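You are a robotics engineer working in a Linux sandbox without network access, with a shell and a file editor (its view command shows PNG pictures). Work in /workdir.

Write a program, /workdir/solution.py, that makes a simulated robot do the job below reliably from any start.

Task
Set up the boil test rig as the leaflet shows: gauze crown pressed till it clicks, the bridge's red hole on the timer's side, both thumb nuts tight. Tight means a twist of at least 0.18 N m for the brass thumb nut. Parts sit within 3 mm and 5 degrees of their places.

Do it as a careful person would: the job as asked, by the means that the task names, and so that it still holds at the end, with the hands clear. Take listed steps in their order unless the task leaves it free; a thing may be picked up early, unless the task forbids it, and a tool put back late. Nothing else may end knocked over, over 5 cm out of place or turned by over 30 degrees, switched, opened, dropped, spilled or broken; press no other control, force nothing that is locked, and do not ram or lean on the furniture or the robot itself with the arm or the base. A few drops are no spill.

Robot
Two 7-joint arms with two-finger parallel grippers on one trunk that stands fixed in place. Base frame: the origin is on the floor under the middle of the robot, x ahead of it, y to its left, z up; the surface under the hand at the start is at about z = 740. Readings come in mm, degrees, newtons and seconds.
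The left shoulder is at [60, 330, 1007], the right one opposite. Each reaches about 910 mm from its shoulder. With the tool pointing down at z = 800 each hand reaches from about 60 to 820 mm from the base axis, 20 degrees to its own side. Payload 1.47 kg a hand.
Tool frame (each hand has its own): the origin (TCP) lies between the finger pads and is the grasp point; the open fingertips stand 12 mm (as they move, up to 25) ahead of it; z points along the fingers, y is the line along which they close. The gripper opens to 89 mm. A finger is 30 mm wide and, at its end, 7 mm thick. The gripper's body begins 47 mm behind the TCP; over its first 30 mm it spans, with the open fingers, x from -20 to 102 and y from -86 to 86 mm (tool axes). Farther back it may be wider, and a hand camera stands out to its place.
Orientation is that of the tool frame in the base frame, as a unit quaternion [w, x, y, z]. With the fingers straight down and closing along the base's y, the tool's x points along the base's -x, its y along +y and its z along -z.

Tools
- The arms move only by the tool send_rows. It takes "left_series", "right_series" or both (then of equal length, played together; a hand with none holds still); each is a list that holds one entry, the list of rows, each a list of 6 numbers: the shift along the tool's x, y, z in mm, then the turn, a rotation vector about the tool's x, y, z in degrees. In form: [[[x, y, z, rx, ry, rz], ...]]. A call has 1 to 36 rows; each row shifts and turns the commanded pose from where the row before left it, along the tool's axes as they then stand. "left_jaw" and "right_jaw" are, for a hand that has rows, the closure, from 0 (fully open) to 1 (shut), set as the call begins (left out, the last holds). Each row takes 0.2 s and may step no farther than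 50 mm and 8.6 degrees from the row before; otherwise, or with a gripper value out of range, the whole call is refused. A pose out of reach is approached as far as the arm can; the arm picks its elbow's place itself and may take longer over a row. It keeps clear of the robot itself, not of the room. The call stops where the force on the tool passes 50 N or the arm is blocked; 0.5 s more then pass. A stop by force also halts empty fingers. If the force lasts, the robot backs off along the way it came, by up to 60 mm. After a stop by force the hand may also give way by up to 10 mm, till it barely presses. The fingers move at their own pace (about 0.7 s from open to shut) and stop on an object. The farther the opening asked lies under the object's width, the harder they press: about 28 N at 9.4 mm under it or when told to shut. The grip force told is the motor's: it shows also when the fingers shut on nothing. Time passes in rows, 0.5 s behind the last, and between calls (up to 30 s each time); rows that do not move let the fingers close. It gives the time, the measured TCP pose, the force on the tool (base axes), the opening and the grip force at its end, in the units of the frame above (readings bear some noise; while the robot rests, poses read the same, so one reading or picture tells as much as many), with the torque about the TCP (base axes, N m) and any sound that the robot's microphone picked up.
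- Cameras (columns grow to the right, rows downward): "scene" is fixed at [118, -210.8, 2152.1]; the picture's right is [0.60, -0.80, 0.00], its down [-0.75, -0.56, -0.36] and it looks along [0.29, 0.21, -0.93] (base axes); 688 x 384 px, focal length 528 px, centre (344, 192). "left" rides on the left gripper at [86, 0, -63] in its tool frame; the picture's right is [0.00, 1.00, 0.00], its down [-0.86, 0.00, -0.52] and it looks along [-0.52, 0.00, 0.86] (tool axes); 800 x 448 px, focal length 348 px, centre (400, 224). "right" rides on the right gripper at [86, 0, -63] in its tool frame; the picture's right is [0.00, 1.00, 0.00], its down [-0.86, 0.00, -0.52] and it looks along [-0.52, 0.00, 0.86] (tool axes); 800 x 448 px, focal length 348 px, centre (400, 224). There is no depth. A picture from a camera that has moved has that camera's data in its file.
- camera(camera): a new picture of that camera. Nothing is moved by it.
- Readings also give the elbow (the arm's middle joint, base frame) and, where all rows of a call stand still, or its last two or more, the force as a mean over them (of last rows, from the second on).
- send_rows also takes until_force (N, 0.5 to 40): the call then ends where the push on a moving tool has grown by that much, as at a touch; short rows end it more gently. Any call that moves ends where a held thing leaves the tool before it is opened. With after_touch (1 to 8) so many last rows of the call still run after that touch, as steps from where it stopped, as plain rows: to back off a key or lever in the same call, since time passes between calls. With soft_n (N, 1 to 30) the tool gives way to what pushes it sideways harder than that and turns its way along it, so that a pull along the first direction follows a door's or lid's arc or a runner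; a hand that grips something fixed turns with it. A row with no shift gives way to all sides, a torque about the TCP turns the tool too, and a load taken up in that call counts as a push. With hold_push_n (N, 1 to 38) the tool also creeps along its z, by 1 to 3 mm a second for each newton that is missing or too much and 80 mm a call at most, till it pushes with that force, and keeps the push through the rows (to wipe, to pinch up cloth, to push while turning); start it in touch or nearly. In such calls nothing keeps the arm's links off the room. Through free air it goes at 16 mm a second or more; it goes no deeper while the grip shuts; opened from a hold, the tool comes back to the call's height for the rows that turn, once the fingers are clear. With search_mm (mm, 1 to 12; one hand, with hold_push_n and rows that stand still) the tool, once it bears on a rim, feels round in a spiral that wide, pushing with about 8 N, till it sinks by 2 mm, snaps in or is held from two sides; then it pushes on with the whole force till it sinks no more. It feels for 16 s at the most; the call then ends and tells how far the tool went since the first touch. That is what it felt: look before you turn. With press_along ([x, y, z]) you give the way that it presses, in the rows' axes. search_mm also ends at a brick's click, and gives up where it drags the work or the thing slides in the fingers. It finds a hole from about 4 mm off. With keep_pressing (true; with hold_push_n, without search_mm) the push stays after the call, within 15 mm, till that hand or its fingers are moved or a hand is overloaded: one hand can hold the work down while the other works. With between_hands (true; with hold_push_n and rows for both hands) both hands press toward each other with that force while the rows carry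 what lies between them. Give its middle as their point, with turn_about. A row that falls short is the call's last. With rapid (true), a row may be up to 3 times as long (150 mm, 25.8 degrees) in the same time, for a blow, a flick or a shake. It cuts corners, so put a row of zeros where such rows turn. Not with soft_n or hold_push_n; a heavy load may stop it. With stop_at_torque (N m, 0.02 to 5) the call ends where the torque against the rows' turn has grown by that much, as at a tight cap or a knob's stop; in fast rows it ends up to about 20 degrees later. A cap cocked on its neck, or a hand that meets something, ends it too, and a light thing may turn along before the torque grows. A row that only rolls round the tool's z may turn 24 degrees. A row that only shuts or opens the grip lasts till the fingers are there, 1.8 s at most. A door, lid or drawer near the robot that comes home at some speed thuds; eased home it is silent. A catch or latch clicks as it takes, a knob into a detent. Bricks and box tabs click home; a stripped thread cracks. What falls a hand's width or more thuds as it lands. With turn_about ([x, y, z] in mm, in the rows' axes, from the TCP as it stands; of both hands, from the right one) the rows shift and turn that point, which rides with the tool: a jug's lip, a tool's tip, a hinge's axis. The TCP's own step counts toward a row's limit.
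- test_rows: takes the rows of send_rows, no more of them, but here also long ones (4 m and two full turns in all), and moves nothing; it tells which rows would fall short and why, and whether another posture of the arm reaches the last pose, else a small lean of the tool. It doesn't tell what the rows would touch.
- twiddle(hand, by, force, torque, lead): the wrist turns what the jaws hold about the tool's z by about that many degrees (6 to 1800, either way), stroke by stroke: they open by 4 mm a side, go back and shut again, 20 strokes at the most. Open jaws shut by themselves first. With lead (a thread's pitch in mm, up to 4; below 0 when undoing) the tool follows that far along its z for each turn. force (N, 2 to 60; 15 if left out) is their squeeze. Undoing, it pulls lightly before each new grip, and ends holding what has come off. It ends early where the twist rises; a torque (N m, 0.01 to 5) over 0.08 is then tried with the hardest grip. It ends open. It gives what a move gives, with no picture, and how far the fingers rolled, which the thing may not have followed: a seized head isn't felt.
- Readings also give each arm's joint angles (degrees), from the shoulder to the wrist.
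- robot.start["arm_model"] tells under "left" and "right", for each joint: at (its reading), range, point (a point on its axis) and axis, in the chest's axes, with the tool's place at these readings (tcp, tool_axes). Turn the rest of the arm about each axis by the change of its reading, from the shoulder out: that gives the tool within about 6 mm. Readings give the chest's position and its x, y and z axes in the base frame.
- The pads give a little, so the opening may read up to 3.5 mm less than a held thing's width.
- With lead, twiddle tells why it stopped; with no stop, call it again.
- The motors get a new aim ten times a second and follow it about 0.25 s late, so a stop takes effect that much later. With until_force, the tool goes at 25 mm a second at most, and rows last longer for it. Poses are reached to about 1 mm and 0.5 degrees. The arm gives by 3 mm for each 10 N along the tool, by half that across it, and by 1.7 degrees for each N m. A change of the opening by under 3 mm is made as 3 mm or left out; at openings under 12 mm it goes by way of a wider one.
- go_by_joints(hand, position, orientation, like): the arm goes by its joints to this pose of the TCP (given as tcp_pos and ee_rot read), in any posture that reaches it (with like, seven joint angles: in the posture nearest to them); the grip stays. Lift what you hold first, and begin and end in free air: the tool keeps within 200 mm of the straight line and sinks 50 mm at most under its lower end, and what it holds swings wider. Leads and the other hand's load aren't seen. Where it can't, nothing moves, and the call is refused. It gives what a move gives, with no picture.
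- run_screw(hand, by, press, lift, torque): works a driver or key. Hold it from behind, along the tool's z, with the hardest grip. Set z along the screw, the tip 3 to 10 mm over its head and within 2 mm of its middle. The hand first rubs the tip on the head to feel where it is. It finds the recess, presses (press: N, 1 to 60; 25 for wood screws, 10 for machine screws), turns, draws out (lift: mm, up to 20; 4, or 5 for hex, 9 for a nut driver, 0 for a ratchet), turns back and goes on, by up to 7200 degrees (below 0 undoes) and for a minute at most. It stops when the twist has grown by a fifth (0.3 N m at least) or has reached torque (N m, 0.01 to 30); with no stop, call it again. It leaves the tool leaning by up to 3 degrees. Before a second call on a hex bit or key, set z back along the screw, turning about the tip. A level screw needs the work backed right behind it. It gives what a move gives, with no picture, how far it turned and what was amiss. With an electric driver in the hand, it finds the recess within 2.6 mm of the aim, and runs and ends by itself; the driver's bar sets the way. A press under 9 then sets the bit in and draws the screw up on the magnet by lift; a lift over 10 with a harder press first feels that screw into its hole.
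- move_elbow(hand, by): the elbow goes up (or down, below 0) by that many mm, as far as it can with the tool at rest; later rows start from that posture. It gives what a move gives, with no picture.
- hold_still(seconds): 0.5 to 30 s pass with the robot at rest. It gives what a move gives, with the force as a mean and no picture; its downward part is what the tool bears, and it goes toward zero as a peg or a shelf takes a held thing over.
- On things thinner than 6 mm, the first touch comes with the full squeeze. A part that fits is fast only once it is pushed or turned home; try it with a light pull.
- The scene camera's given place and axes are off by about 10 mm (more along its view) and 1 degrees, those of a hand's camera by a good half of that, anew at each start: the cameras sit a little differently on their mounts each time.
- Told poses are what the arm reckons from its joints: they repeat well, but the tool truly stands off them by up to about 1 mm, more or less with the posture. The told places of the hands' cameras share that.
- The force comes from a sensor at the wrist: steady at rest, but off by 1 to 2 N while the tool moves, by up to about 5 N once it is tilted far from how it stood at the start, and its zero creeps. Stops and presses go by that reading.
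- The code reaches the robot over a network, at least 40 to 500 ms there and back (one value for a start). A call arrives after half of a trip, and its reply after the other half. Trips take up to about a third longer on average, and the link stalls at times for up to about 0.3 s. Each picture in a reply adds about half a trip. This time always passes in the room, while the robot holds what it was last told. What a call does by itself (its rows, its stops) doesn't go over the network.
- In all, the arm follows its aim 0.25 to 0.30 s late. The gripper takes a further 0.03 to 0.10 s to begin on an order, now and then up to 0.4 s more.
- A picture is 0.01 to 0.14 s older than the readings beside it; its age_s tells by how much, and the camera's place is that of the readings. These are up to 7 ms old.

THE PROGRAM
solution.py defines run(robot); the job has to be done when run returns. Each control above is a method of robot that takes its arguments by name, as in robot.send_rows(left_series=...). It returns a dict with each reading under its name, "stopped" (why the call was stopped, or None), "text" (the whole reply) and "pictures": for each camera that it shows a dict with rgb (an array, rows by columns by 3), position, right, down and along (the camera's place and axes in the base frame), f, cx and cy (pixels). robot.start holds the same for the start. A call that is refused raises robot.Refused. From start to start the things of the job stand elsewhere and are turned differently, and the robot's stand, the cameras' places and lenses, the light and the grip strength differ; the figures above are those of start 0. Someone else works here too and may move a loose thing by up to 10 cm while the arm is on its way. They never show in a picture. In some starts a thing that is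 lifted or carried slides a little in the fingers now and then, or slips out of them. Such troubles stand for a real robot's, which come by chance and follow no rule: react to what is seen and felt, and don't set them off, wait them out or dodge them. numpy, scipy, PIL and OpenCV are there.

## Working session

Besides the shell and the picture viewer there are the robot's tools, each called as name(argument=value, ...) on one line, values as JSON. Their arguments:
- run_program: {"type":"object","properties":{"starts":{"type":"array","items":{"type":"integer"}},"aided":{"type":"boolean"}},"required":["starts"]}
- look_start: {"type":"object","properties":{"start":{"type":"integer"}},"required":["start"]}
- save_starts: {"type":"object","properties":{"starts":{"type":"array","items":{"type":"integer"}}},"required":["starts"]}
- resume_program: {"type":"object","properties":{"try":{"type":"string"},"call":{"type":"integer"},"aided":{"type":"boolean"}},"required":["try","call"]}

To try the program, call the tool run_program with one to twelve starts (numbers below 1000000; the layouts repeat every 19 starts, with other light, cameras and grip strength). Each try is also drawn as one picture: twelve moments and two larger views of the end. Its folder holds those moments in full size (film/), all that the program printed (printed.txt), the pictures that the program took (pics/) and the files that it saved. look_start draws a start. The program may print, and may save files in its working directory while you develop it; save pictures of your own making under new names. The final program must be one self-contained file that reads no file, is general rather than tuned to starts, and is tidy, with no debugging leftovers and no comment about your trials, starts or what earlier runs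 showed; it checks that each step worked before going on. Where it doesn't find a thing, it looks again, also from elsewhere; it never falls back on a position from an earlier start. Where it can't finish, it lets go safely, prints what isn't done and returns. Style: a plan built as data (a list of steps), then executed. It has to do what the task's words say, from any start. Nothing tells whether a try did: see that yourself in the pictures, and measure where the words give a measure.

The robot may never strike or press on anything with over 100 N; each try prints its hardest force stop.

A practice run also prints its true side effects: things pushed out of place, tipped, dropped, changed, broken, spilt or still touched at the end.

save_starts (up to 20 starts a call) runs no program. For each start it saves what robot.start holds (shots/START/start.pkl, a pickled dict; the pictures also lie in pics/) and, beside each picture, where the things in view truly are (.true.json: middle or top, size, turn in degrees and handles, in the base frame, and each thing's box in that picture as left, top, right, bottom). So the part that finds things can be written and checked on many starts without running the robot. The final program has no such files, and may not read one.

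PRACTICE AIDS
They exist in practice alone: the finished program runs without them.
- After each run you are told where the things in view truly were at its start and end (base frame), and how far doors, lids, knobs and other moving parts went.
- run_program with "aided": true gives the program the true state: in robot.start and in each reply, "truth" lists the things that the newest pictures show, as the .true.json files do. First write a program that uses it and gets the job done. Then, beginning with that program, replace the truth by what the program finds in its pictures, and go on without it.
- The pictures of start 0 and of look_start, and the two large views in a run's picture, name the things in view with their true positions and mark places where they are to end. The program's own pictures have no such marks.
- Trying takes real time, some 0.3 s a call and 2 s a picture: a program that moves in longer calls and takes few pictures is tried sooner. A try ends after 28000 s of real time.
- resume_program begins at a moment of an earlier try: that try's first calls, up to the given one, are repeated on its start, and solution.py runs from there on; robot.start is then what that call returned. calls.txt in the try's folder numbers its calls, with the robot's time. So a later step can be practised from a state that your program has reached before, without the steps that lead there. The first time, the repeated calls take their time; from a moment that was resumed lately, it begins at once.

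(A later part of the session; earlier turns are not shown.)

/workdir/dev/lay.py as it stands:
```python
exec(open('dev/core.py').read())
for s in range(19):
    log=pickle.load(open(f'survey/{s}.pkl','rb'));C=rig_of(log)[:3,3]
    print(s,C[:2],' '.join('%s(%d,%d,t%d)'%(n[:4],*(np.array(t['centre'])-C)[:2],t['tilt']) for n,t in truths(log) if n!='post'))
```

```bash
cd /workdir; cat src/25_models.py src/45_grips.py; cat dev/build.sh dev/ed.py dev/lg.sh; ls dev
```

```text
SOCKET_Y, RED_Y, FRAME_AT = 95.0, -47.0, (-53.0, -90.0)
BOARD_Z, BENCH_Z, BOARD = -10.0, -22.0, np.array([(-230.0, -380.0), (90.0, 380.0)])

# Colours against the board's wood, as logarithms of red / green, blue / green and brightness: middle, spread.
PAINTS = {
    "blue": ((-.55, .9, -.6), (.3, .3, 1.2)), "red": ((.8, .25, -.5), (.3, .2, 1.2)),
    "brown": ((.28, -.05, -.8), (.11, .22, .7)), "brass": ((.09, -.5, -.3), (.14, .25, 1.2)),
    "yellow": ((.02, -.9, -.2), (.18, .4, 1.2)), "cream": ((-.11, .16, .25), (.05, .07, .5)),
    "steel": ((-.18, .32, .3), (.06, .09, .7)), "black": ((-.1, .2, -1.3), (.15, .2, .45)),
}


def plate_shape():
    """The base plate. Its frame is the rig's: z = 0 on its face, the timer's side towards -y."""
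    s = Shape(gap=3, backdrop=True).frame(-74.6, -119.6, 74.6, 119.6, 0)
    s.block((-74.6, -119.6, -10), (74.6, 119.6, 0), "steel", edges=False)
    for r0, r1, h in ((30, 33.45, 3.35), (55.05, 57.05, 6.15), (62.25, 64.65, 6.15)):
        s.lathe((r1, 0), (r1, h), (r0, h), (r0, 0))
    for y in (SOCKET_Y, -SOCKET_Y):
        s.block((-11.1, y - 11.1, 0), (11.1, y + 11.1, 25.7), edges=False).frame(-7.2, y - 7.2, 7.2, y + 7.2, 25.8)
        s.cage((-11.1, y - 11.1, 0), (11.1, y + 11.1, 28))
    return s.well(FRAME_AT, (31.7, 45.7), 2.65, 0, 4.85)


def board_shape():
    """What is fixed to the board: the strips round the plate, the thermometers' rack and the posts' holders."""
    s = Shape(gap=3, backdrop=True).well((0, 0), (152, 242), 8, BOARD_Z, -2)
    s.block((-30, -355, BOARD_Z), (75, -325, 40))
    for y in (-255, -325):
        s.well((-85, y), (17, 17), 5.7, BOARD_Z, 10)
    rim = Shape().frame(*BOARD.ravel(), BOARD_Z).edges[:, :3]
    return s.cover(rim, "").cover(rim + (BENCH_Z - BOARD_Z) * Z, "")


def leaflet_shape():
    """The card that leans behind the board; upright, with the printed side towards -x."""
    return Shape(gap=6).block((0, -210, 0), (2, 210, 297), "steel")


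def stand_shape():
    s = Shape(gap=3)
    for z in np.linspace(.4, 62.5, 6):
        s.ring(35.55, z, thick=1.1)
    for x in (-16, 16):
        s.line((x, -32, 56.2), (x, 32, 56.2), thick=2)
    return s


def pot_shape():
    s = Shape().lathe((0, 0), (33.5, 0), (31.4, 51, 0), (31.6, 58.4), (28.8, 58.4), (28.8, 51, 0), (31, 3, 0))
    s.lathe((31, 3, 0), (0, 3), colour="steel")
    return s.line((32, 0, 44), (47.6, 0, 39), (47.6, 0, 25), (33, 0, 15), thick=2.6)


def screen_shape():
    s = Shape(gap=3, span=86.1).lathe((59.6, 0), (59.6, 84, 0)).ring(59.6, 84, thick=1.2)
    for out in spin(Z, [-s.span, s.span]) @ X:
        s.line(59.6 * out, 59.6 * out + 84 * Z, thick=1.0)
    for R in spin(Z, spaced(-s.span, s.span, 14.3)):
        hole = R @ spin(X, np.arange(0, 360, 45))
        s.edge(R @ (59.6, 0, 16) + hole @ (3.2 * Y), hole @ Z, thick=-1)
    return s


def post_shape():
    return Shape().block((-6.8, -6.8, 0), (6.8, 6.8, 140), "black").lathe((4, 140, 0), (4, 157), (0, 157))


def bridge_shape():
    s = Shape().block((-14.9, -110, 0), (14.9, 110, 9.8))
    for y in (SOCKET_Y, -SOCKET_Y):
        s.ring(4.75, 9.8, (0, y))
    for y, colour in ((0, "blue"), (RED_Y, "red")):
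        s.ring(11.7, 9.8, (0, y)).ring(2.4, 9.8, (0, y)).spot(4, 10, 9.8, colour, (0, y))
    return s


def thermometer_shape(length, colour):
    s = Shape().lathe((0, length - 11), (17, length - 11), (17, length - 1.2), (15.8, length, 0), colour=colour)
    s.lathe((15.8, length, 0), (14.1, length + .15), (0, length + .15), colour="steel")
    s.lathe((0, length - 16), (5.5, length - 16), (5.5, length - 11, 0))
    return s.line((0, 0, 3), (0, 0, length - 16), thick=3.4).lathe((0, 0), (1.7, 4, 0))


def timer_shape():
    s = Shape().block((-14.5, -21.5, .7), (14.5, 21.5, 17.5), "yellow").frame(-2.6, -17, 11.5, 17, 18)
    return s.ring(3.3, 18, (-9, 9.65)).ring(3.3, 18, (-9, -9.65))


SHAPES = {
    "plate": plate_shape(),
    "board": board_shape(),
    "leaflet": leaflet_shape(),
    "pad": Shape().lathe((0, 0), (28.4, 0), (28.9, 12), (25.5, 12), (25.5, 8.2), (0, 8.2), colour="cream"),
    "cup": Shape().lathe((0, .3), (24.2, .3), (24.2, 16.3), (22.8, 16.3), (22.8, 1.5), (0, 1.5), colour="blue")
                  .ring(25.2, 10.5, thick=2),
    "wick": Shape().lathe((0, 0), (20, 0, 0), (21.5, 1.5), (21.5, 20.5), (20, 22, 0), (0, 22), colour="black"),
    "crown": Shape().lathe((26.3, .4), (26.3, 16, 0)).lathe((26.3, 16), (15, 16), colour="brown")
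                    .lathe((15, 16, 0), (0, 16)),
    "stand": stand_shape(),
    "pot": pot_shape(),
    "lid": Shape().lathe((0, 0), (28, 0), (28, 6, 0), (31.7, 6, 0), (31.7, 8), (7.8, 8, 0), colour="steel")
                  .lathe((7.8, 8), (8.5, 24.2), (5.5, 24.2), (4, 0, 0)),
    "screen": screen_shape(),
    "post": post_shape(),
    "bridge": bridge_shape(),
    "nut": Shape().lathe((4.5, 0, 0), (8, 0), (8, 5.9, 0), (15, 5.9), (14.6, 15), (4.5, 15), (4.5, 0, 0), colour="brass"),
    "blue": thermometer_shape(94, "blue"),
    "red": thermometer_shape(116, "red"),
    "timer": timer_shape(),
}


# How each thing can rest, as tilts about its y, and the turn about its z after which it looks the same (0: any).
RESTS = {
    "plate": ((0,), 360), "leaflet": ((30,), 360), "pad": ((0, 180), 0), "cup": ((0, 180, 90), 0),
    "wick": ((0, 90), 0), "crown": ((0, 180), 0), "stand": ((0, 180, 90), 180), "pot": ((0, 180, 90), 360),
    "lid": ((0, 147), 0), "screen": ((0, 90, -90, 45), 360), "post": ((0, 90), 90), "bridge": ((0, 180), 360),
    "nut": ((0, 180, 90), 0), "blue": ((0, 90, 80, 180), 0), "red": ((0, 90, 82, 180), 0), "timer": ((0, 180, 90), 360),
}


def twins(yaws=(0,), height=0.0):
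    """Turns about z and, for a thing of that height, the same turns upside down."""
    turns = pose(spin(Z, yaws))
    return np.vstack([turns, turns @ swing(spin(X, 180), height / 2 * Z)]) if height else turns


# Turns after which a thing looks nearly the same.
TWINS = {
    "pad": twins(height=12), "cup": twins(height=16.6), "wick": twins(height=22), "crown": twins(height=16.4),
    "stand": twins(range(0, 180, 5), 62.9), "pot": twins(range(0, 360, 6)), "screen": twins(height=84),
    "post": twins(range(0, 90, 6)), "bridge": twins((0, 180), 9.8), "timer": twins((0, 180), 18.2),
}


def ground(points):
    """Height of the bench, the board or the plate under points."""
    xy = points[..., :2]
    height = np.where(((xy > BOARD[0]) & (xy < BOARD[1])).all(-1), BOARD_Z, BENCH_Z)
    return np.where((np.abs(xy) < (75, 120)).all(-1), 0, height)


def finger_reach(width):
    """How far the fingertips stand ahead of the TCP; they swing on links."""
    return np.sqrt(55 ** 2 - (width / 2 - 9) ** 2) - 30


def gripper_boxes(width):
    """The hand as boxes in the tool frame; the first two are the pads."""
    h, t = width / 2, finger_reach(width)
    finger = np.array([((-15.5, h, t - 39), (15.5, h + 7, t)), ((-8, h + 6, t - 40), (8, h + 13, t - 9)),
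                       ((-15, h + 1, t - 52), (15, h + 20, t - 37)), ((-15, max(h - 12, 5), -52), (15, h + 29, t - 46)),
                       ((-8, 0, -90), (8, h + 40, t - 57)), ((-8, 0, -90), (8, min(h + 53, 86), t - 64))])
    other = np.sort(finger * (1, -1, 1), axis=1)
    body = [((-26, -52, -90), (31, 52, -46)), ((-39, -52, -160), (39, 52, -90)), ((-61, -20, -121), (-25, 20, -79)),
            ((68, -17, -98), (108, 17, -57)), ((30, -7, -128), (80, 7, -80)), ((-48, -48, -290), (48, 48, -150))]
    return np.vstack([np.stack([finger, other], 1).reshape(-1, 2, 3), body])




# ---------------------------------------------------------------- grips

SPREADS = (13, 10, 8, 6)    # how much wider than a thing the fingers may open round it


@dataclass
class Grips:
    """Ways to hold a thing: tool poses in its frame, its width there, and costs for any use and for seating it."""
    poses: np.ndarray
    widths: np.ndarray
    costs: np.ndarray
    snags: np.ndarray


SLIGHT = (0, 4, -4, 8, -8, 14, -14, 22, -22, 32, -32, 45, -45)
ALL_ROUND = (*SLIGHT, 180, *(sign * pitch for pitch in range(60, 180, 15) for sign in (1, -1)))


def pinches(width, band, depths, places=((0, 0, 0),), pitches=ALL_ROUND, slides=(0,), snag=lambda pitch: 0):
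    """Grips on a band of heights, at places (x, y, yaw); the fingertips reach so deep into the band."""
    rows = []
    for (x, y, yaw), pitch, depth, slide in product(places, pitches, depths, slides):
        R = facing(yaw, pitch)
        z = band[1] - depth / 2 if abs(pitch) <= 90 else band[0] + depth / 2
        tcp = (x, y, z) + R @ (slide, 0, max(depth / 2, 6 * abs(R[2, 0])) - finger_reach(width))
        if not slide or abs(R[2, 0]) > .3:
            rows.append((pose(R, tcp), width, .5 * depths.index(depth) + abs(slide) / 12, snag(pitch)))
    return rows


def round_about(yaws, radius=0.0):
    """Places round an axis, where the fingers close along the radius; the camera on either side."""
    return [(*(radius * spin(Z, yaw)[:2, 0]), yaw + turn) for yaw in yaws for turn in (90, -90)]


def thermometer_grips(length):
    """Across the dial, best so that the camera sees the tip; only for shifting it, by the stem or the dial's faces."""
    rows = pinches(34, (length - 11, length), (10,), slides=(0, 8, -8), snag=lambda pitch: 9 * (-70 < pitch < -15))
    rows += [(T, width, 1.5, np.inf) for back in (34, 50) for T, width, *_ in
             pinches(3.4, (length - back - 5, length - back + 5), (10,), pitches=(90, -90))]
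    for side, slide in product((1, -1), (0, 7, -7)):
        R = np.c_[side * Y, side * Z, X]
        rows.append((pose(R, (-7.5 - finger_reach(11), slide, length - 5.5)), 11, 1 + abs(slide) / 12, np.inf))
    return rows


def grips_on(name, rows):
    """A grip is better near the thing's middle, and for seating when that lies beyond the fingers in the picture."""
    poses, widths, costs, snags = (np.array(column, float) for column in zip(*rows))
    middles = middles_of(SHAPES[name], inverse(poses))
    pads = (poses @ shift(20 * Z))[:, :3, 3]
    levers = np.linalg.norm((pads - SHAPES[name].middle)[:, :2], axis=1)
    return Grips(poses, widths, costs + levers / 40, snags + np.maximum(middles[:, 0] - 10, 0) / 20)


GRIPS = {name: grips_on(name, rows) for name, rows in {
    "pad": pinches(57.8, (0, 12), (6.5, 5), slides=(0, 10, -10)),
    "cup": pinches(52.4, (3, 16.3), (10, 8.5), slides=(0, 10, -10)),
    "wick": pinches(43, (0, 22), (9.4, 7.9), slides=(0, 8, -8)),
    "crown": pinches(52.6, (0, 16), (11, 8), slides=(0, 10, -10)),
    "stand": pinches(73, (0, 63), (28, 17), round_about(range(0, 91, 15))),
    "pot": pinches(62.6, (0, 58.4), (20, 13), round_about(range(45, 136, 15))),
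    "lid": pinches(17, (9, 24.2), (12, 9), pitches=SLIGHT),
    "screen": pinches(3, (0, 84), (16, 11, 8), round_about(range(-70, 71, 20), 58.7)),
    "post": pinches(13.8, (0, 140), (34, 22)),
    "bridge": pinches(29.8, (0, 9.8), (7.5, 6), list(product((0,), (22, -22, 40, -40, 58, -58), (90, -90))), SLIGHT),
    "nut": pinches(29.6, (5.9, 15), (9, 7), pitches=(2, -2, *ALL_ROUND), snag=lambda pitch: (pitch / 2) ** 2),
    "blue": thermometer_grips(94),
    "red": thermometer_grips(116),
    "timer": pinches(29.6, (0, 18), (11, 8), round_about([0]), slides=(0, 9, -9))
             + pinches(43.6, (0, 18), (11, 8), round_about([90]), slides=(0, 9, -9)),
}.items()}


def clearance(tools, boxes, points, far):
    """How far the boxes of a hand keep from the points (up to far), and from the ground, at each tool pose."""
    corners = np.array([list(product(*box.T)) for box in boxes]).reshape(-1, 3)
    world = corners @ tools[:, :3, :3].swapaxes(1, 2) + tools[:, None, :3, 3]
    points = points[((points > world.min((0, 1)) - far) & (points < world.max((0, 1)) + far)).all(1)]
    origin, cell = corners.min(0) - far - 16, 8.0
    near = np.zeros(((corners.max(0) + far + 24 - origin) // cell).astype(int), bool)
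    for lo, hi in ((boxes + [[-far], [far]] - origin) // cell).astype(int):
        near[lo[0]:hi[0] + 1, lo[1]:hi[1] + 1, lo[2]:hi[2] + 1] = True
    back, gaps = inverse(tools @ shift(origin)).astype(np.float32), np.full(len(tools), far)
    points, boxes = points.T.astype(np.float32), (boxes - origin).astype(np.float32)
    for part in np.array_split(np.arange(len(tools)), len(tools) * points.shape[1] // 100000 + 1):
        local = back[part, :3, :3] @ points + back[part, :3, 3:]
        cells = (np.clip(local[:, k] / cell, 0, size - 1).astype(np.int32) for k, size in enumerate(near.shape))
        owner, index = np.nonzero(near[tuple(cells)])
        np.minimum.at(gaps, part[owner], outside_boxes(local[owner, :, index], boxes).min(0))
    return gaps, (world[..., 2] - ground(world)).min(1)


def approaching(width):
    """The room that the hand takes when it comes along its fingers."""
    return gripper_boxes(min(width, OPEN)) - [APPROACH * Z, 0 * Z]


def opening(tool, width, obstacles):
    """The opening round a thing that leaves the most room both inside and outside the fingers."""
    def margin(spread):
        return min(spread / 2, clearance(tool[None], approaching(width + spread), obstacles, 8.0)[0][0] + spread / 100)
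    return min(width + max(SPREADS, key=margin), OPEN)


def turns_of(name):
    """Turns about its z that leave a thing as it is."""
    return pose(spin(Z, np.arange(0, 360, RESTS[name][1] or 15)))


def handling(arm, name, T, grips, obstacles, rise):
    """What each grip costs on a thing at T that has to rise or sink there, and the best tool pose for it."""
    tools = T @ turns_of(name) @ grips.poses[:, None]
    lean = angle(tools[..., :3, 2], -Z)
    costs = np.where(lean < 66, (lean / 30) ** 2, np.inf)
    for lift in (0, rise):
        alive = np.isfinite(costs)
        costs[alive] += arm.strain(shift(lift * Z) @ tools[alive]) / 2
    own = carry(T, SHAPES[name].skin[::len(SHAPES[name].skin) // 500 + 1])
    for width in np.unique(grips.widths):
        shut, opened = gripper_boxes(width), approaching(width + min(SPREADS))
        tests = ((opened, obstacles, 0), (shut[2:], own, 0), (opened, own, 0), (shut, obstacles, 0),
                 (shut, obstacles, min(rise, 40) / 2), (shut, obstacles, min(rise, 40)))
        for boxes, points, lift in tests:
            alive = np.isfinite(costs) & (grips.widths == width)[:, None]
            if alive.any():
                gap, height = clearance(shift(lift * Z) @ tools[alive], boxes, points, 8.0)
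                tight = (points is obstacles) * ((1 - gap / 8) ** 2 + np.exp(-height / 2))
                costs[alive] += np.where(np.minimum(gap, height) > .8, tight, np.inf)
    return costs.min(1), tools[np.arange(len(tools)), costs.argmin(1)]
#!/bin/bash
# dev build: src + harness + extra python lines given as arguments
cd /workdir; cat src/*.py dev/harness.py > solution.py; for l in "$@"; do echo "$l" >> solution.py; done; python3 -m py_compile solution.py && rm -rf __pycache__
def sub(p,a,b):
    p='/workdir/src/'+p if '/' not in p else p
    import glob
    p=glob.glob(p+'*')[0]
    s=open(p).read();assert s.count(a)==1,(p,a,s.count(a));open(p,'w').write(s.replace(a,b))
#!/bin/bash
# dev/lg.sh RUN FROM TO : log between calls
awk -v a=$2 -v b=$3 '$1>=a && $1<=b' /workdir/runs/$1/log.txt | grep -v "examine\|CHECKPOINT\|seat_of" | cut -c1-${4:-200}
ba.py
build.sh
cal2.npy
cal_s0.npy
cal_s1.npy
cal_s10.npy
cal_s11.npy
cal_s12.npy
cal_s13.npy
cal_s14.npy
cal_s15.npy
cal_s16.npy
cal_s17.npy
cal_s18.npy
cal_s2.npy
cal_s3.npy
cal_s4.npy
cal_s5.npy
cal_s6.npy
cal_s7.npy
cal_s8.npy
cal_s9.npy
clouds.pkl
core.py
det
det.py
det2.py
dims.py
ed.py
harness.py
kin.py
lay.py
lg.sh
moves.py
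ortho.py
plan.py
rig_s0.npy
rig_s1.npy
rig_s10.npy
rig_s11.npy
rig_s12.npy
rig_s13.npy
rig_s14.npy
rig_s15.npy
rig_s16.npy
rig_s17.npy
rig_s18.npy
rig_s2.npy
rig_s3.npy
rig_s4.npy
rig_s5.npy
rig_s6.npy
rig_s7.npy
rig_s8.npy
rig_s9.npy
sheet.py
t.py
t1.py
xlib.py
```

```bash
cd /workdir; cat dev/harness.py; cat dev/core.py | head -80; cat src/20_shapes.py | sed -n 1,143p | grep -n "def \|class " ; python3 dev/lay.py | head -40 | cut -c1-260
```

```text
# ================= dev harness
import pickle as _pk, time as _tm, traceback as _tb, sys as _sys, os as _os, re as _re
np.set_printoptions(precision=1,suppress=True,linewidth=250)
_log=open('log.txt','w');_S=dict(n=0,depth=0,t0=_tm.time(),pics=[],job=None,t=0,truth=None,sup=[])
_NAMES={'cream heat pad':'pad','blue burner cup':'cup','black felt wick':'wick','tall mesh pot stand':'stand','tapered test pot':'pot','vented test pot lid':'lid','half windscreen':'screen','square post':'post','thermometer bridge':'bridge','blue dial thermometer':'blue','red dial thermometer':'red','yellow timer':'timer','gauze crown':'crown','brass thumb nut':'nut'}
def _say(*a): _log.write(_re.sub(r'(?<=\S) +',' ',('%4d %s'%(_S['n'],' '*_S['depth'])+' '.join(map(str,a)))).replace('[ ','[')+'\n');_log.flush()
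_print=print
def print(*a):
    _say('PRINT',*a)
    if a[0]!='Done:': _print(*[str(x)[:160] for x in a])
def _vec(T): return np.r_[T[:3,3],turn_of(T[:3,:3])]
def _err(name,T):
    s=SHAPES[name].skin;c=carry(_S['job'].arms[0].rig@T,(s.min(0)+s.max(0))/2);ts=[t for t in _S['truth'] or [] if _NAMES.get(t['name'])==name]
    if not ts: return ''
    t=min(ts,key=lambda t:np.linalg.norm(c-t['centre']));return 'err%s t%.0f/%d'%((c-t['centre']).round(1),angle(T[:3,2],Z),t['tilt'])
def _fmt(v):
    if isinstance(v,np.ndarray): return str(_vec(v)) if v.shape==(4,4) else str(v) if v.size<9 else 'arr%s'%(v.shape,)
    if isinstance(v,(float,np.floating)): return '%.2f'%v
    if isinstance(v,(tuple,list)): return '('+' '.join(_fmt(x) for x in v[:8])+')'
    n=type(v).__name__
    if n=='Thing': return '<%s %s t%.0f>'%(v.name,v.middle.round(1),angle(v.pose[:3,2],Z))
    if n=='Arm': return v.hand
    if n=='Step': return repr(v.text[:14])
    if n=='Move':
        R=(inverse(v.thing.pose)@v.take)[:3,:3]
        return 'Move(%s %s c%.1f w%.0f p%.0f lean%.0f/%.0f %s)'%(v.arm.hand,v.thing.name,v.cost,v.width,np.degrees(np.arctan2(-R[2,0],-R[2,2])),angle(v.take[:3,2],-Z),angle(v.leave[:3,2],-Z),'seat' if v.seats else 'STAGE')
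    return n if n in('View','Job','Search','Shape') else str(v)
class _Proxy:
    def __init__(s,r): s.r=r;s.start=r.start;s.Refused=r.Refused
    def __getattr__(s,name):
        def call(**kw):
            _S['n']+=1
            try: r=getattr(s.r,name)(**kw)
            except s.r.Refused as e: _say('REFUSED',name,e);raise
            _S['t']=r.get('time',_S['t'])
            if name=='camera':
                h=kw['camera'];a=[a for a in _S['job'].arms if a.hand==h][0];p=dict(r['pictures'][h]);p.pop('rgb');_S['truth']=r.get('truth')
                _S['pics'].append(dict(n=_S['n'],hand=h,pic=p,truth=r.get('truth'),tool=a.tool,width=a.width,rig=a.rig,mount=a.camera.mount,wood=a.camera.wood,load=a.load and a.load.name,hold=a.hold,things=[(t.name,t.pose,t.loose) for t in _S['job'].things]))
                return r
            h=kw.get('hand') or ('left' if 'left_series' in kw else 'right');a=[a for a in _S['job'].arms if a.hand==h][0]
            extra=[_re.sub(r' \((left|right) hand\): the force on the tool changed by as much.*',' TOUCH',x)[:400] for x in r['text'].split('\n') if x and not x.startswith(('left_','right_','chest','time')) and 'joints allow a turn' not in x]
            opts={k:(np.round(v,2) if k!='hand' else v) for k,v in kw.items() if 'series' not in k and k not in('position','orientation','like','press_along','hand')}
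            if h+'_tcp_pos' in r and (opts.keys()-{h+'_jaw'} or extra or r['stopped'] or len(kw.get(h+'_series',[[]])[0])<2 or VERBOSE):
                _say('.',h[0],name.replace('send_rows',''),*['%s=%s'%kv for kv in opts.items()],'p',carry(inverse(a.rig),r[h+'_tcp_pos']).round(1),'F',np.array(r[h+'_contact_force']),'w',r[h+'_grip_width'],r[h+'_grasp_force'],*extra,*(['STOPPED=',r['stopped'],'T',r[h+'_ft_torque']] if name=='twiddle' else []),*(['J',r[h+'_joint angles']] if VERBOSE else []))
            return r
        return call
def _trace(cls,name,before=False,post=None):
    f=getattr(cls,name,None)
    if f is None: return
    def g(*a,**k):
        args=' '.join(_fmt(x) for x in a[1:])
        if before: _say('>',name,args,'[%.0fs/%.0fs]'%(_S['t'],_tm.time()-_S['t0']))
        _S['depth']+=1;_S['sup']=[];r=None
        try: r=f(*a,**k)
        finally:
            _S['depth']-=1
            if not before or r is not None or post: _say('<',name,'' if before or post else args,_fmt(r) if r is not None and type(r).__name__!='View' else '',post(*a) if post else '',*_S['sup'][:7]);_S['sup']=[]
        return r
    setattr(cls,name,g)
_support=support
def support(shape,T,views,scene=()):
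    r=_support(shape,T,views,scene);f=_sys._getframe(1)
    while f.f_code.co_name.startswith('<'): f=f.f_back
    if f.f_code.co_name in('take','calibrate'): _say('support','%.2f/%d'%r,_vec(T)[:3])
    elif f.f_code.co_name not in('belief','best'): _S['sup'].append('%.2f'%r[0]+('/%d'%r[1])*(not _S['sup']))
    return r
VERBOSE=False;RESUME=None;STOP=None
for _n in 'do take lay insert survey review tighten press'.split(): _trace(Job,_n,True)
_trace(Job,'calibrate',True,lambda j,a:'%s %s'%(_vec(a.rig),_vec(inverse(a.camera.told)@a.camera.mount)))
_trace(Job,'locate',False,lambda j,t:_fmt(t)+_err(t.name,t.pose))
_trace(Job,'examine',False,lambda j,t,v:'')
_trace(Job,'inspect',False,lambda j,a,**k:'%s %s'%(_vec(inverse(a.hold)),_err(a.load.name,a.tool@a.hold)))
_trace(Job,'check',False,lambda j,a,t,s:_fmt(t)+' off %.1f %.1f '%apart(nearest_alike(t.name,s.pose,t.pose),t.pose)+_err(t.name,t.pose))
for _n in 'seat_of lower'.split(): _trace(Job,_n,False,lambda *a:'')
_sw=Job.swing_to
def _swing(job,arm,goal,*a,**k):
    try: return _sw(job,arm,goal,*a,**k)
    except Trouble: _say('SWING FAILED goal',_vec(goal),'at',_vec(arm.tool),'J',arm.reading('joint angles'),'want',arm.solve(goal[None],30)[0][0],arm.reply['text'][:300].replace('\n',' | '));raise
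Job.swing_to=_swing
def _checkpoint(job,k):
    _pk.dump(dict(k=k,n=_S['n'],things=[(t.name,t.pose,t.loose,t.fast) for t in job.things],arms=[dict({f:getattr(a,f) for f in('rig','zero','pivots','axes','tip')},mount=a.camera.mount,wood=a.camera.wood,reply={x:y for x,y in a.reply.items() if x!='pictures'}) for a in job.arms]),open('ck%d.pkl'%k,'wb'))
    _pk.dump(_S['pics'],open('pics.pkl','wb'));_say('CHECKPOINT',k)
_init=Job.__init__
def _newinit(s,robot):
    _S['job']=s
    if RESUME: robot.start=_pk.load(open('/workdir/shots/0/start.pkl','rb'))
    _init(s,robot)
Job.__init__=_newinit
_survey=Job.survey
def _newsurvey(job):
    if not RESUME:
        _survey(job);_say(*[_fmt(t) for t in job.things[3:]]);return True
    c=_pk.load(open('/workdir/runs/'+RESUME,'rb'));_S['n']=c['n'];_S['k0']=c['k']
    job.things=[Thing(*t) for t in c['things']]
    for a,d in zip(job.arms,c['arms']):
        a.camera.mount=d.pop('mount');a.camera.wood=d.pop('wood');a.__dict__.update(d)
    return True
_unfold=Job.unfold
Job.unfold=lambda job: RESUME or _unfold(job)
Job.survey=_newsurvey
_do=Job.do
def _newdo(job,step):
    k=PLAN.index(step)
    if k<_S.get('k0',0): return
    _checkpoint(job,k)
    if k==STOP: raise KeyboardInterrupt
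    return _do(job,step)
Job.do=_newdo
_run=run
def run(robot):
    try: _run(_Proxy(robot))
    except KeyboardInterrupt: pass
    except BaseException: _say(_tb.format_exc());_print('EXC',_tb.format_exc()[-300:])
    _pk.dump(_S['pics'],open('pics.pkl','wb'));_print('calls',_S['n'],'sim %.0f real %.0f cpu %.0f'%(_S['t'],_tm.time()-_S['t0'],_tm.process_time()))
import glob,pickle,time,sys,os,json
for _f in sorted(glob.glob('/workdir/src/*.py')): exec(compile(open(_f).read(),_f,'exec'))
np.set_printoptions(precision=2,suppress=True,linewidth=170)
def tool_of(state,h):
    q=state[h+'_ee_rot'];return pose(Rotation.from_quat([*q[1:],q[0]]).as_matrix(),state[h+'_tcp_pos'])
def load(path,cal=None):
    log=pickle.load(open(path,'rb'));cams={l['hand']:Camera(l['pic'],tool_of(l['state'],l['hand'])) for l in log[:2]}
    if cal is not None:
        for c,v in zip(cams.values(),cal): c.mount=c.told@pose(turn_by(v[3:]),v[:3])
    vs=[View(l['pic'],cams[l['hand']],Camera(l['pic'],np.eye(4)).told@inverse(cams[l['hand']].told),l['state'][l['hand']+'_grip_width']) for l in log]
    for v,l in zip(vs,log): v.name=l['name'];v.hand=l['hand']
    return vs,cams,log
def vec(T): return np.r_[T[:3,3],turn_of(T[:3,:3])]
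def overlay(view,things,box=None,sc=3,scene=(),pad=12,size=None,label=''):
    P=[]
    for shape,T in things:
        e=view.edges(shape,T,scene)
        if len(e):
            _,_,st,off=view.match(e,T,1.5);P.append(np.c_[view.project(carry(T,e[:,:3]))[0],st*np.exp(-(off/.9)**2)])
    P=np.vstack(P) if P else np.zeros((0,3))
    if box is None:
        uv=np.vstack([view.project(carry(T,s.skin))[0] for s,T in things]);c=(uv.min(0)+uv.max(0))/2;h=np.ptp(uv,axis=0).max()/2+pad
        box=(*(c-h),*(c+h))
        if size: sc=size/(2*h)
    w,h=int(round((box[2]-box[0])*sc)),int(round((box[3]-box[1])*sc))
    im=cv2.warpAffine(view.rgb[:,:,::-1].copy(),np.array([[sc,0,-box[0]*sc],[0,sc,-box[1]*sc]],float),(w,h),flags=cv2.INTER_CUBIC)
    im=(255*(im/255.)**.75).astype('u1')
    for u,v,g in P: cv2.circle(im,(int(16*(u-box[0])*sc),int(16*(v-box[1])*sc)),12,(0,255,0) if g>.4 else (0,0,255),-1,cv2.LINE_AA,4)
    cv2.putText(im,label,(2,11),0,.4,(0,255,255),1)
    return im
def grid(ims,cols,out='/tmp/a.png'):
    h=max(i.shape[0] for i in ims);w=max(i.shape[1] for i in ims)
    ims=[np.pad(i,((0,h-i.shape[0]),(0,w-i.shape[1]),(0,0))) for i in ims]
    while len(ims)%cols: ims.append(ims[0]*0)
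    cv2.imwrite(out,np.vstack([np.hstack(ims[i:i+cols]) for i in range(0,len(ims),cols)]))
NAMES={'cream heat pad':'pad','blue burner cup':'cup','black felt wick':'wick','tall mesh pot stand':'stand','tapered test pot':'pot','vented test pot lid':'lid','half windscreen':'screen','square post':'post','thermometer bridge':'bridge','blue dial thermometer':'blue','red dial thermometer':'red','yellow timer':'timer','gauze crown':'crown','brass thumb nut':'nut'}
def truths(log):
    out={}
    for l in log:
        for t in l['truth'] or []: out[(NAMES.get(t['name'],t['name']),tuple(t['centre']))]=t
    return [(k[0],t) for k,t in sorted(out.items())]
def ortho(view,T,ra,rb,sc,step=10,gamma=.7,lines=True):
    """picture on the xy plane of T; columns = x, rows = y"""
    A,B=np.meshgrid(np.arange(ra[0],ra[1],1/sc),np.arange(rb[0],rb[1],1/sc))
    uv=view.project(carry(T,np.stack([A,B,0*A],-1)))[0].astype('f4')
    im=cv2.remap(np.ascontiguousarray(view.rgb[:,:,::-1]),uv,None,cv2.INTER_CUBIC)
    im=(255*(im/255.)**gamma).astype('u1')
    if not lines: return im
    ov=im.copy()
    for t in range(-(-ra[0]//step)*step,ra[1],step): cv2.line(ov,(int((t-ra[0])*sc),0),(int((t-ra[0])*sc),9999),(0,255,0),1)
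    for t in range(-(-rb[0]//step)*step,rb[1],step): cv2.line(ov,(0,int((t-rb[0])*sc)),(9999,int((t-rb[0])*sc)),(0,255,0),1)
    im=cv2.addWeighted(im,.8,ov,.2,0);g2=step*(1 if step*sc>34 else 2)
    for t in range(-(-ra[0]//g2)*g2,ra[1],g2): cv2.putText(im,str(t),(int((t-ra[0])*sc)+1,10),0,.35,(0,255,255),1)
    for t in range(-(-rb[0]//g2)*g2,rb[1],g2): cv2.putText(im,str(t),(0,int((t-rb[0])*sc)-1),0,.35,(0,255,255),1)
    return im
def refine_dims(builder,p,groups,reaches=(2,1.5,1.5,1.2,1.2),sigma=1.,slack=(5,5)):
    """groups: list of [T, views, scene]; joint fit of dims and poses"""
    keys=list(p);x=np.array([p[k] for k in keys],float);x0=x.copy();n=len(x)
    for reach in reaches:
        sh=builder(**dict(zip(keys,x)));alt=[]
        for i in range(n):
            for d in (.003,-.003):
                a=builder(**dict(zip(keys,x+d*np.eye(n)[i])))
                if a.edges.shape==sh.edges.shape and a.walls.shape==sh.walls.shape: alt.append((a,d));break
        Hs=np.eye(n)/sigma**2;gs=(x-x0)/sigma**2;back=[];sup=[]
        for g in groups:
            T,views,scene=g;H=np.zeros((n+6,n+6));b=np.zeros(n+6);H[n:,n:]=np.diag(1/np.repeat(slack,6//len(slack)).astype(float)**2)
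            for v in views:
                eye=carry(inverse(T),v.pose[:3,3]);E=sh.outline(eye);m=v.sees(carry(T,E[:,:3]),[(sh,T),*scene])
                if not m.any():continue
                found,normal,st,off=v.match(E[m],T,reach);P=carry(T,E[m,:3]);err,sl,_=v.misfit(P,found,normal);sl=sl@v.pose[:3,:3].T
                J=[]
                for a,d in alt:
                    A=a.outline(eye);J.append((((A[m,:3]-E[m,:3])@T[:3,:3].T)*sl).sum(1)/d if A.shape==E.shape else 0*err)
                J=np.c_[np.array(J).T,sl,np.radians(np.cross(P-T[:3,3],sl))];w=st/(1+(err/(.5*reach))**2)**2
                H+=J.T@(J*w[:,None]);b+=J.T@(w*err);sup.append(st*np.exp(-(off/.9)**2))
            Di=np.linalg.inv(H[n:,n:]);Hs+=H[:n,:n]-H[:n,n:]@Di@H[n:,:n];gs+=b[:n]-H[:n,n:]@Di@b[n:];back.append((Di,H[n:,:n],b[n:]))
        dx=-1.4*np.linalg.solve(Hs,gs);x+=dx
        for g,(Di,B,b) in zip(groups,back):
            s=-Di@(b+B@dx);g[0]=shift(s[:3])@swing(turn_by(s[3:]),g[0][:3,3])@g[0]
3:class Shape:
6:    def __init__(self, gap=2.0, span=180.0, backdrop=False):
17:    def middle(self):
21:    def radius(self):
25:    def hull(self):
29:    def looks(self):
45:    def edge(self, points, directions, thick=0.0):
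50:    def cover(self, points, colour):
55:    def line(self, *corners, thick=0.0):
60:    def frame(self, x0, y0, x1, y1, z):
63:    def cage(self, lo, hi):
69:    def spokes(self, r, gap):
73:    def ring(self, r, z, at=(0, 0), thick=0.0):
77:    def spot(self, r0, r1, z, colour, at=(0, 0)):
82:    def lathe(self, *profile, colour=""):
96:    def block(self, lo, hi, colour="", edges=True):
105:    def well(self, at, inner, wall, z0, z1):
113:    def outline(self, eye):
125:    def hides(self, points, eye):
0 [665.  50.] blue(-53,-366,t90) brid(-130,0,t0) crow(-59,243,t0) cup(-246,284,t19) lid(-217,-346,t0) nut(-185,80,t0) pad(-241,367,t19) pot(-187,-223,t0) red(56,-340,t1) scre(25,-212,t0) scre(111,251,t9) stan(-49,339,t0) time(-185,-107,t0) wick(-162,360,t0)
1 [615. 100.] blue(-44,-291,t90) brid(-130,0,t0) crow(-132,186,t0) cup(-203,387,t26) lid(-182,-300,t0) nut(-215,-19,t0) nut(-177,264,t0) pad(-237,124,t21) pot(-251,-184,t16) red(-36,-345,t88) scre(75,268,t9) scre(143,-233,t90) stan(-85,300,t0) time(-203,-371,t
2 [665.   0.] blue(4,-301,t90) brid(-130,0,t0) crow(-66,169,t0) cup(-182,273,t0) lid(-194,-334,t0) nut(-241,72,t25) nut(-227,-112,t0) pad(-182,185,t0) pot(-194,-191,t0) red(56,-340,t1) scre(43,-210,t0) scre(128,304,t7) stan(-67,328,t0) time(-33,-374,t0) wick(-
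3 [665. -50.] blue(6,-370,t90) brid(-130,0,t0) crow(-182,236,t0) cup(-92,379,t0) lid(-225,-330,t0) nut(-217,66,t0) pad(-218,134,t0) pot(-150,-193,t0) red(57,-340,t1) scre(65,-255,t10) scre(81,179,t10) stan(-81,198,t0) time(-195,-48,t0) wick(-10,367,t0)
4 [ 665. -100.] blue(-9,-340,t1) brid(-130,0,t0) crow(-82,255,t0) cup(-246,284,t19) lid(-215,-322,t0) nut(-222,-91,t0) nut(-195,45,t0) pad(-200,163,t0) pot(-216,-176,t0) red(57,-340,t1) scre(14,-236,t0) scre(44,243,t0) stan(-26,402,t14) time(-115,-390,t34) wic
5 [ 565. -100.] blue(-57,-399,t90) brid(-130,0,t0) crow(-57,398,t17) cup(-189,307,t0) lid(-205,-281,t0) nut(-224,-89,t0) nut(-161,228,t0) pad(-236,139,t22) pot(-207,-179,t0) red(57,-340,t1) scre(80,237,t7) scre(81,-230,t0) stan(-52,302,t0) time(-92,-392,t19) w
6 [615.  50.] blue(-43,-347,t95) brid(-130,0,t0) crow(-58,161,t0) cup(-120,400,t17) lid(-205,-322,t0) nut(-248,162,t0) pad(-178,168,t0) pot(-151,-183,t0) red(56,-340,t1) scre(51,283,t0) scre(126,-77,t0) stan(-91,287,t0) time(-119,-371,t0) wick(-244,366,t22)
7 [615. -50.] blue(-9,-340,t1) brid(-130,0,t0) crow(-57,178,t0) cup(-1,358,t0) lid(-182,-361,t0) nut(-220,-59,t0) nut(-168,196,t0) pad(-168,287,t0) pot(-198,-179,t0) red(85,-383,t87) scre(25,-228,t0) scre(59,224,t0) stan(-85,300,t0) time(-99,-215,t0) wick(-124
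8 [565.   0.] blue(-9,-340,t1) brid(-130,0,t0) crow(-204,61,t0) cup(-182,273,t0) lid(-162,-357,t0) nut(-31,-243,t0) nut(-27,175,t0) pad(-203,142,t0) pot(-235,-137,t22) red(-150,-282,t82) scre(18,303,t0) scre(22,-171,t0) stan(-85,300,t0) test(0,0,t0) time(-115,
9 [ 565. -100.] blue(-12,-315,t90) brid(-130,0,t0) crow(-91,204,t0) cup(-182,273,t0) lid(-166,-295,t0) nut(-196,97,t0) pad(-202,189,t0) pot(-195,-401,t15) red(57,-340,t1) scre(40,-220,t0) scre(40,250,t0) stan(-65,319,t0) time(-88,-196,t0) wick(-207,400,t18)
10 [715. -50.] blue(-29,-281,t90) brid(-130,0,t0) crow(-80,247,t0) cup(-182,273,t0) lid(-172,-353,t0) nut(-206,103,t0) pad(-190,200,t0) pot(-217,-143,t0) red(57,-340,t1) scre(37,256,t0) scre(108,-157,t8) stan(-86,371,t0) time(-53,-195,t0) wick(-243,347,t24)
11 [665.  50.] blue(31,-226,t180) brid(-117,28,t0) crow(-208,33,t0) cup(-109,399,t18) lid(-217,-295,t0) nut(-195,-45,t0) nut(-175,221,t0) pad(-241,175,t19) pot(-214,-143,t0) red(56,-340,t1) scre(42,-221,t0) scre(63,199,t0) stan(-29,296,t0) time(-41,-173,t0) wi
12 [ 665. -100.] blue(-67,-368,t90) brid(-126,23,t0) crow(-32,177,t0) cup(-206,322,t0) lid(-170,-342,t0) nut(-217,77,t0) pad(-222,152,t0) pot(-188,-179,t0) red(56,-340,t1) scre(31,-195,t0) scre(114,263,t8) stan(-85,300,t0) time(-75,-185,t0) wick(-124,374,t0)
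13 [615.  50.] blue(-9,-340,t1) brid(-130,0,t0) crow(-51,386,t25) cup(-221,264,t0) lid(-153,-309,t0) nut(-179,113,t0) pad(-182,185,t0) pot(-226,-139,t0) red(-33,-257,t82) scre(72,205,t0) scre(97,-189,t10) stan(-41,222,t0) time(-134,-386,t25) wick(-239,350,t29)
14 [565. -50.] blue(2,-314,t90) brid(-130,0,t0) crow(-178,386,t25) cup(-223,281,t0) lid(-203,-322,t0) nut(-248,191,t0) nut(-219,-22,t0) pad(-182,185,t0) pot(-174,-190,t0) red(57,-340,t1) scre(68,242,t0) scre(99,-185,t8) stan(-88,240,t0) test(0,0,t0) time(-92,-
15 [ 565. -100.] blue(-9,-340,t1) brid(-123,6,t0) crow(-174,223,t0) cup(-224,61,t0) lid(-205,-336,t0) nut(-18,263,t0) pad(-240,141,t19) pot(-153,-175,t0) red(-39,-260,t82) scre(50,-181,t0) scre(85,279,t7) stan(-96,378,t0) time(-64,-175,t0) wick(-237,295,t34)
16 [565. -50.] blue(-30,-315,t90) brid(-130,0,t0) crow(-88,190,t0) cup(-206,283,t0) lid(-207,-367,t0) nut(-248,134,t0) pad(-160,187,t0) pot(-174,-190,t0) red(-210,-279,t88) scre(59,251,t0) scre(108,-207,t8) stan(-57,284,t0) time(-201,-121,t0) wick(-186,394,t23
17 [615.   0.] blue(-24,-309,t79) brid(-130,0,t0) crow(-46,187,t0) cup(-180,292,t0) lid(-182,-300,t0) nut(-228,-67,t0) nut(-195,45,t0) pad(-182,185,t0) pot(-216,-185,t0) red(58,-340,t1) scre(75,-226,t0) scre(151,306,t90) stan(-58,316,t0) time(-174,-372,t0) wic
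18 [615.  50.] blue(-42,-419,t180) brid(-130,0,t0) crow(-246,253,t17) cup(-73,396,t19) lid(-166,-361,t0) nut(-240,-52,t28) nut(-221,83,t0) pad(-1,208,t0) pot(-120,-173,t0) red(57,-340,t1) scre(54,-228,t0) scre(139,239,t47) stan(-231,361,t14) time(-246,-105,t18
```

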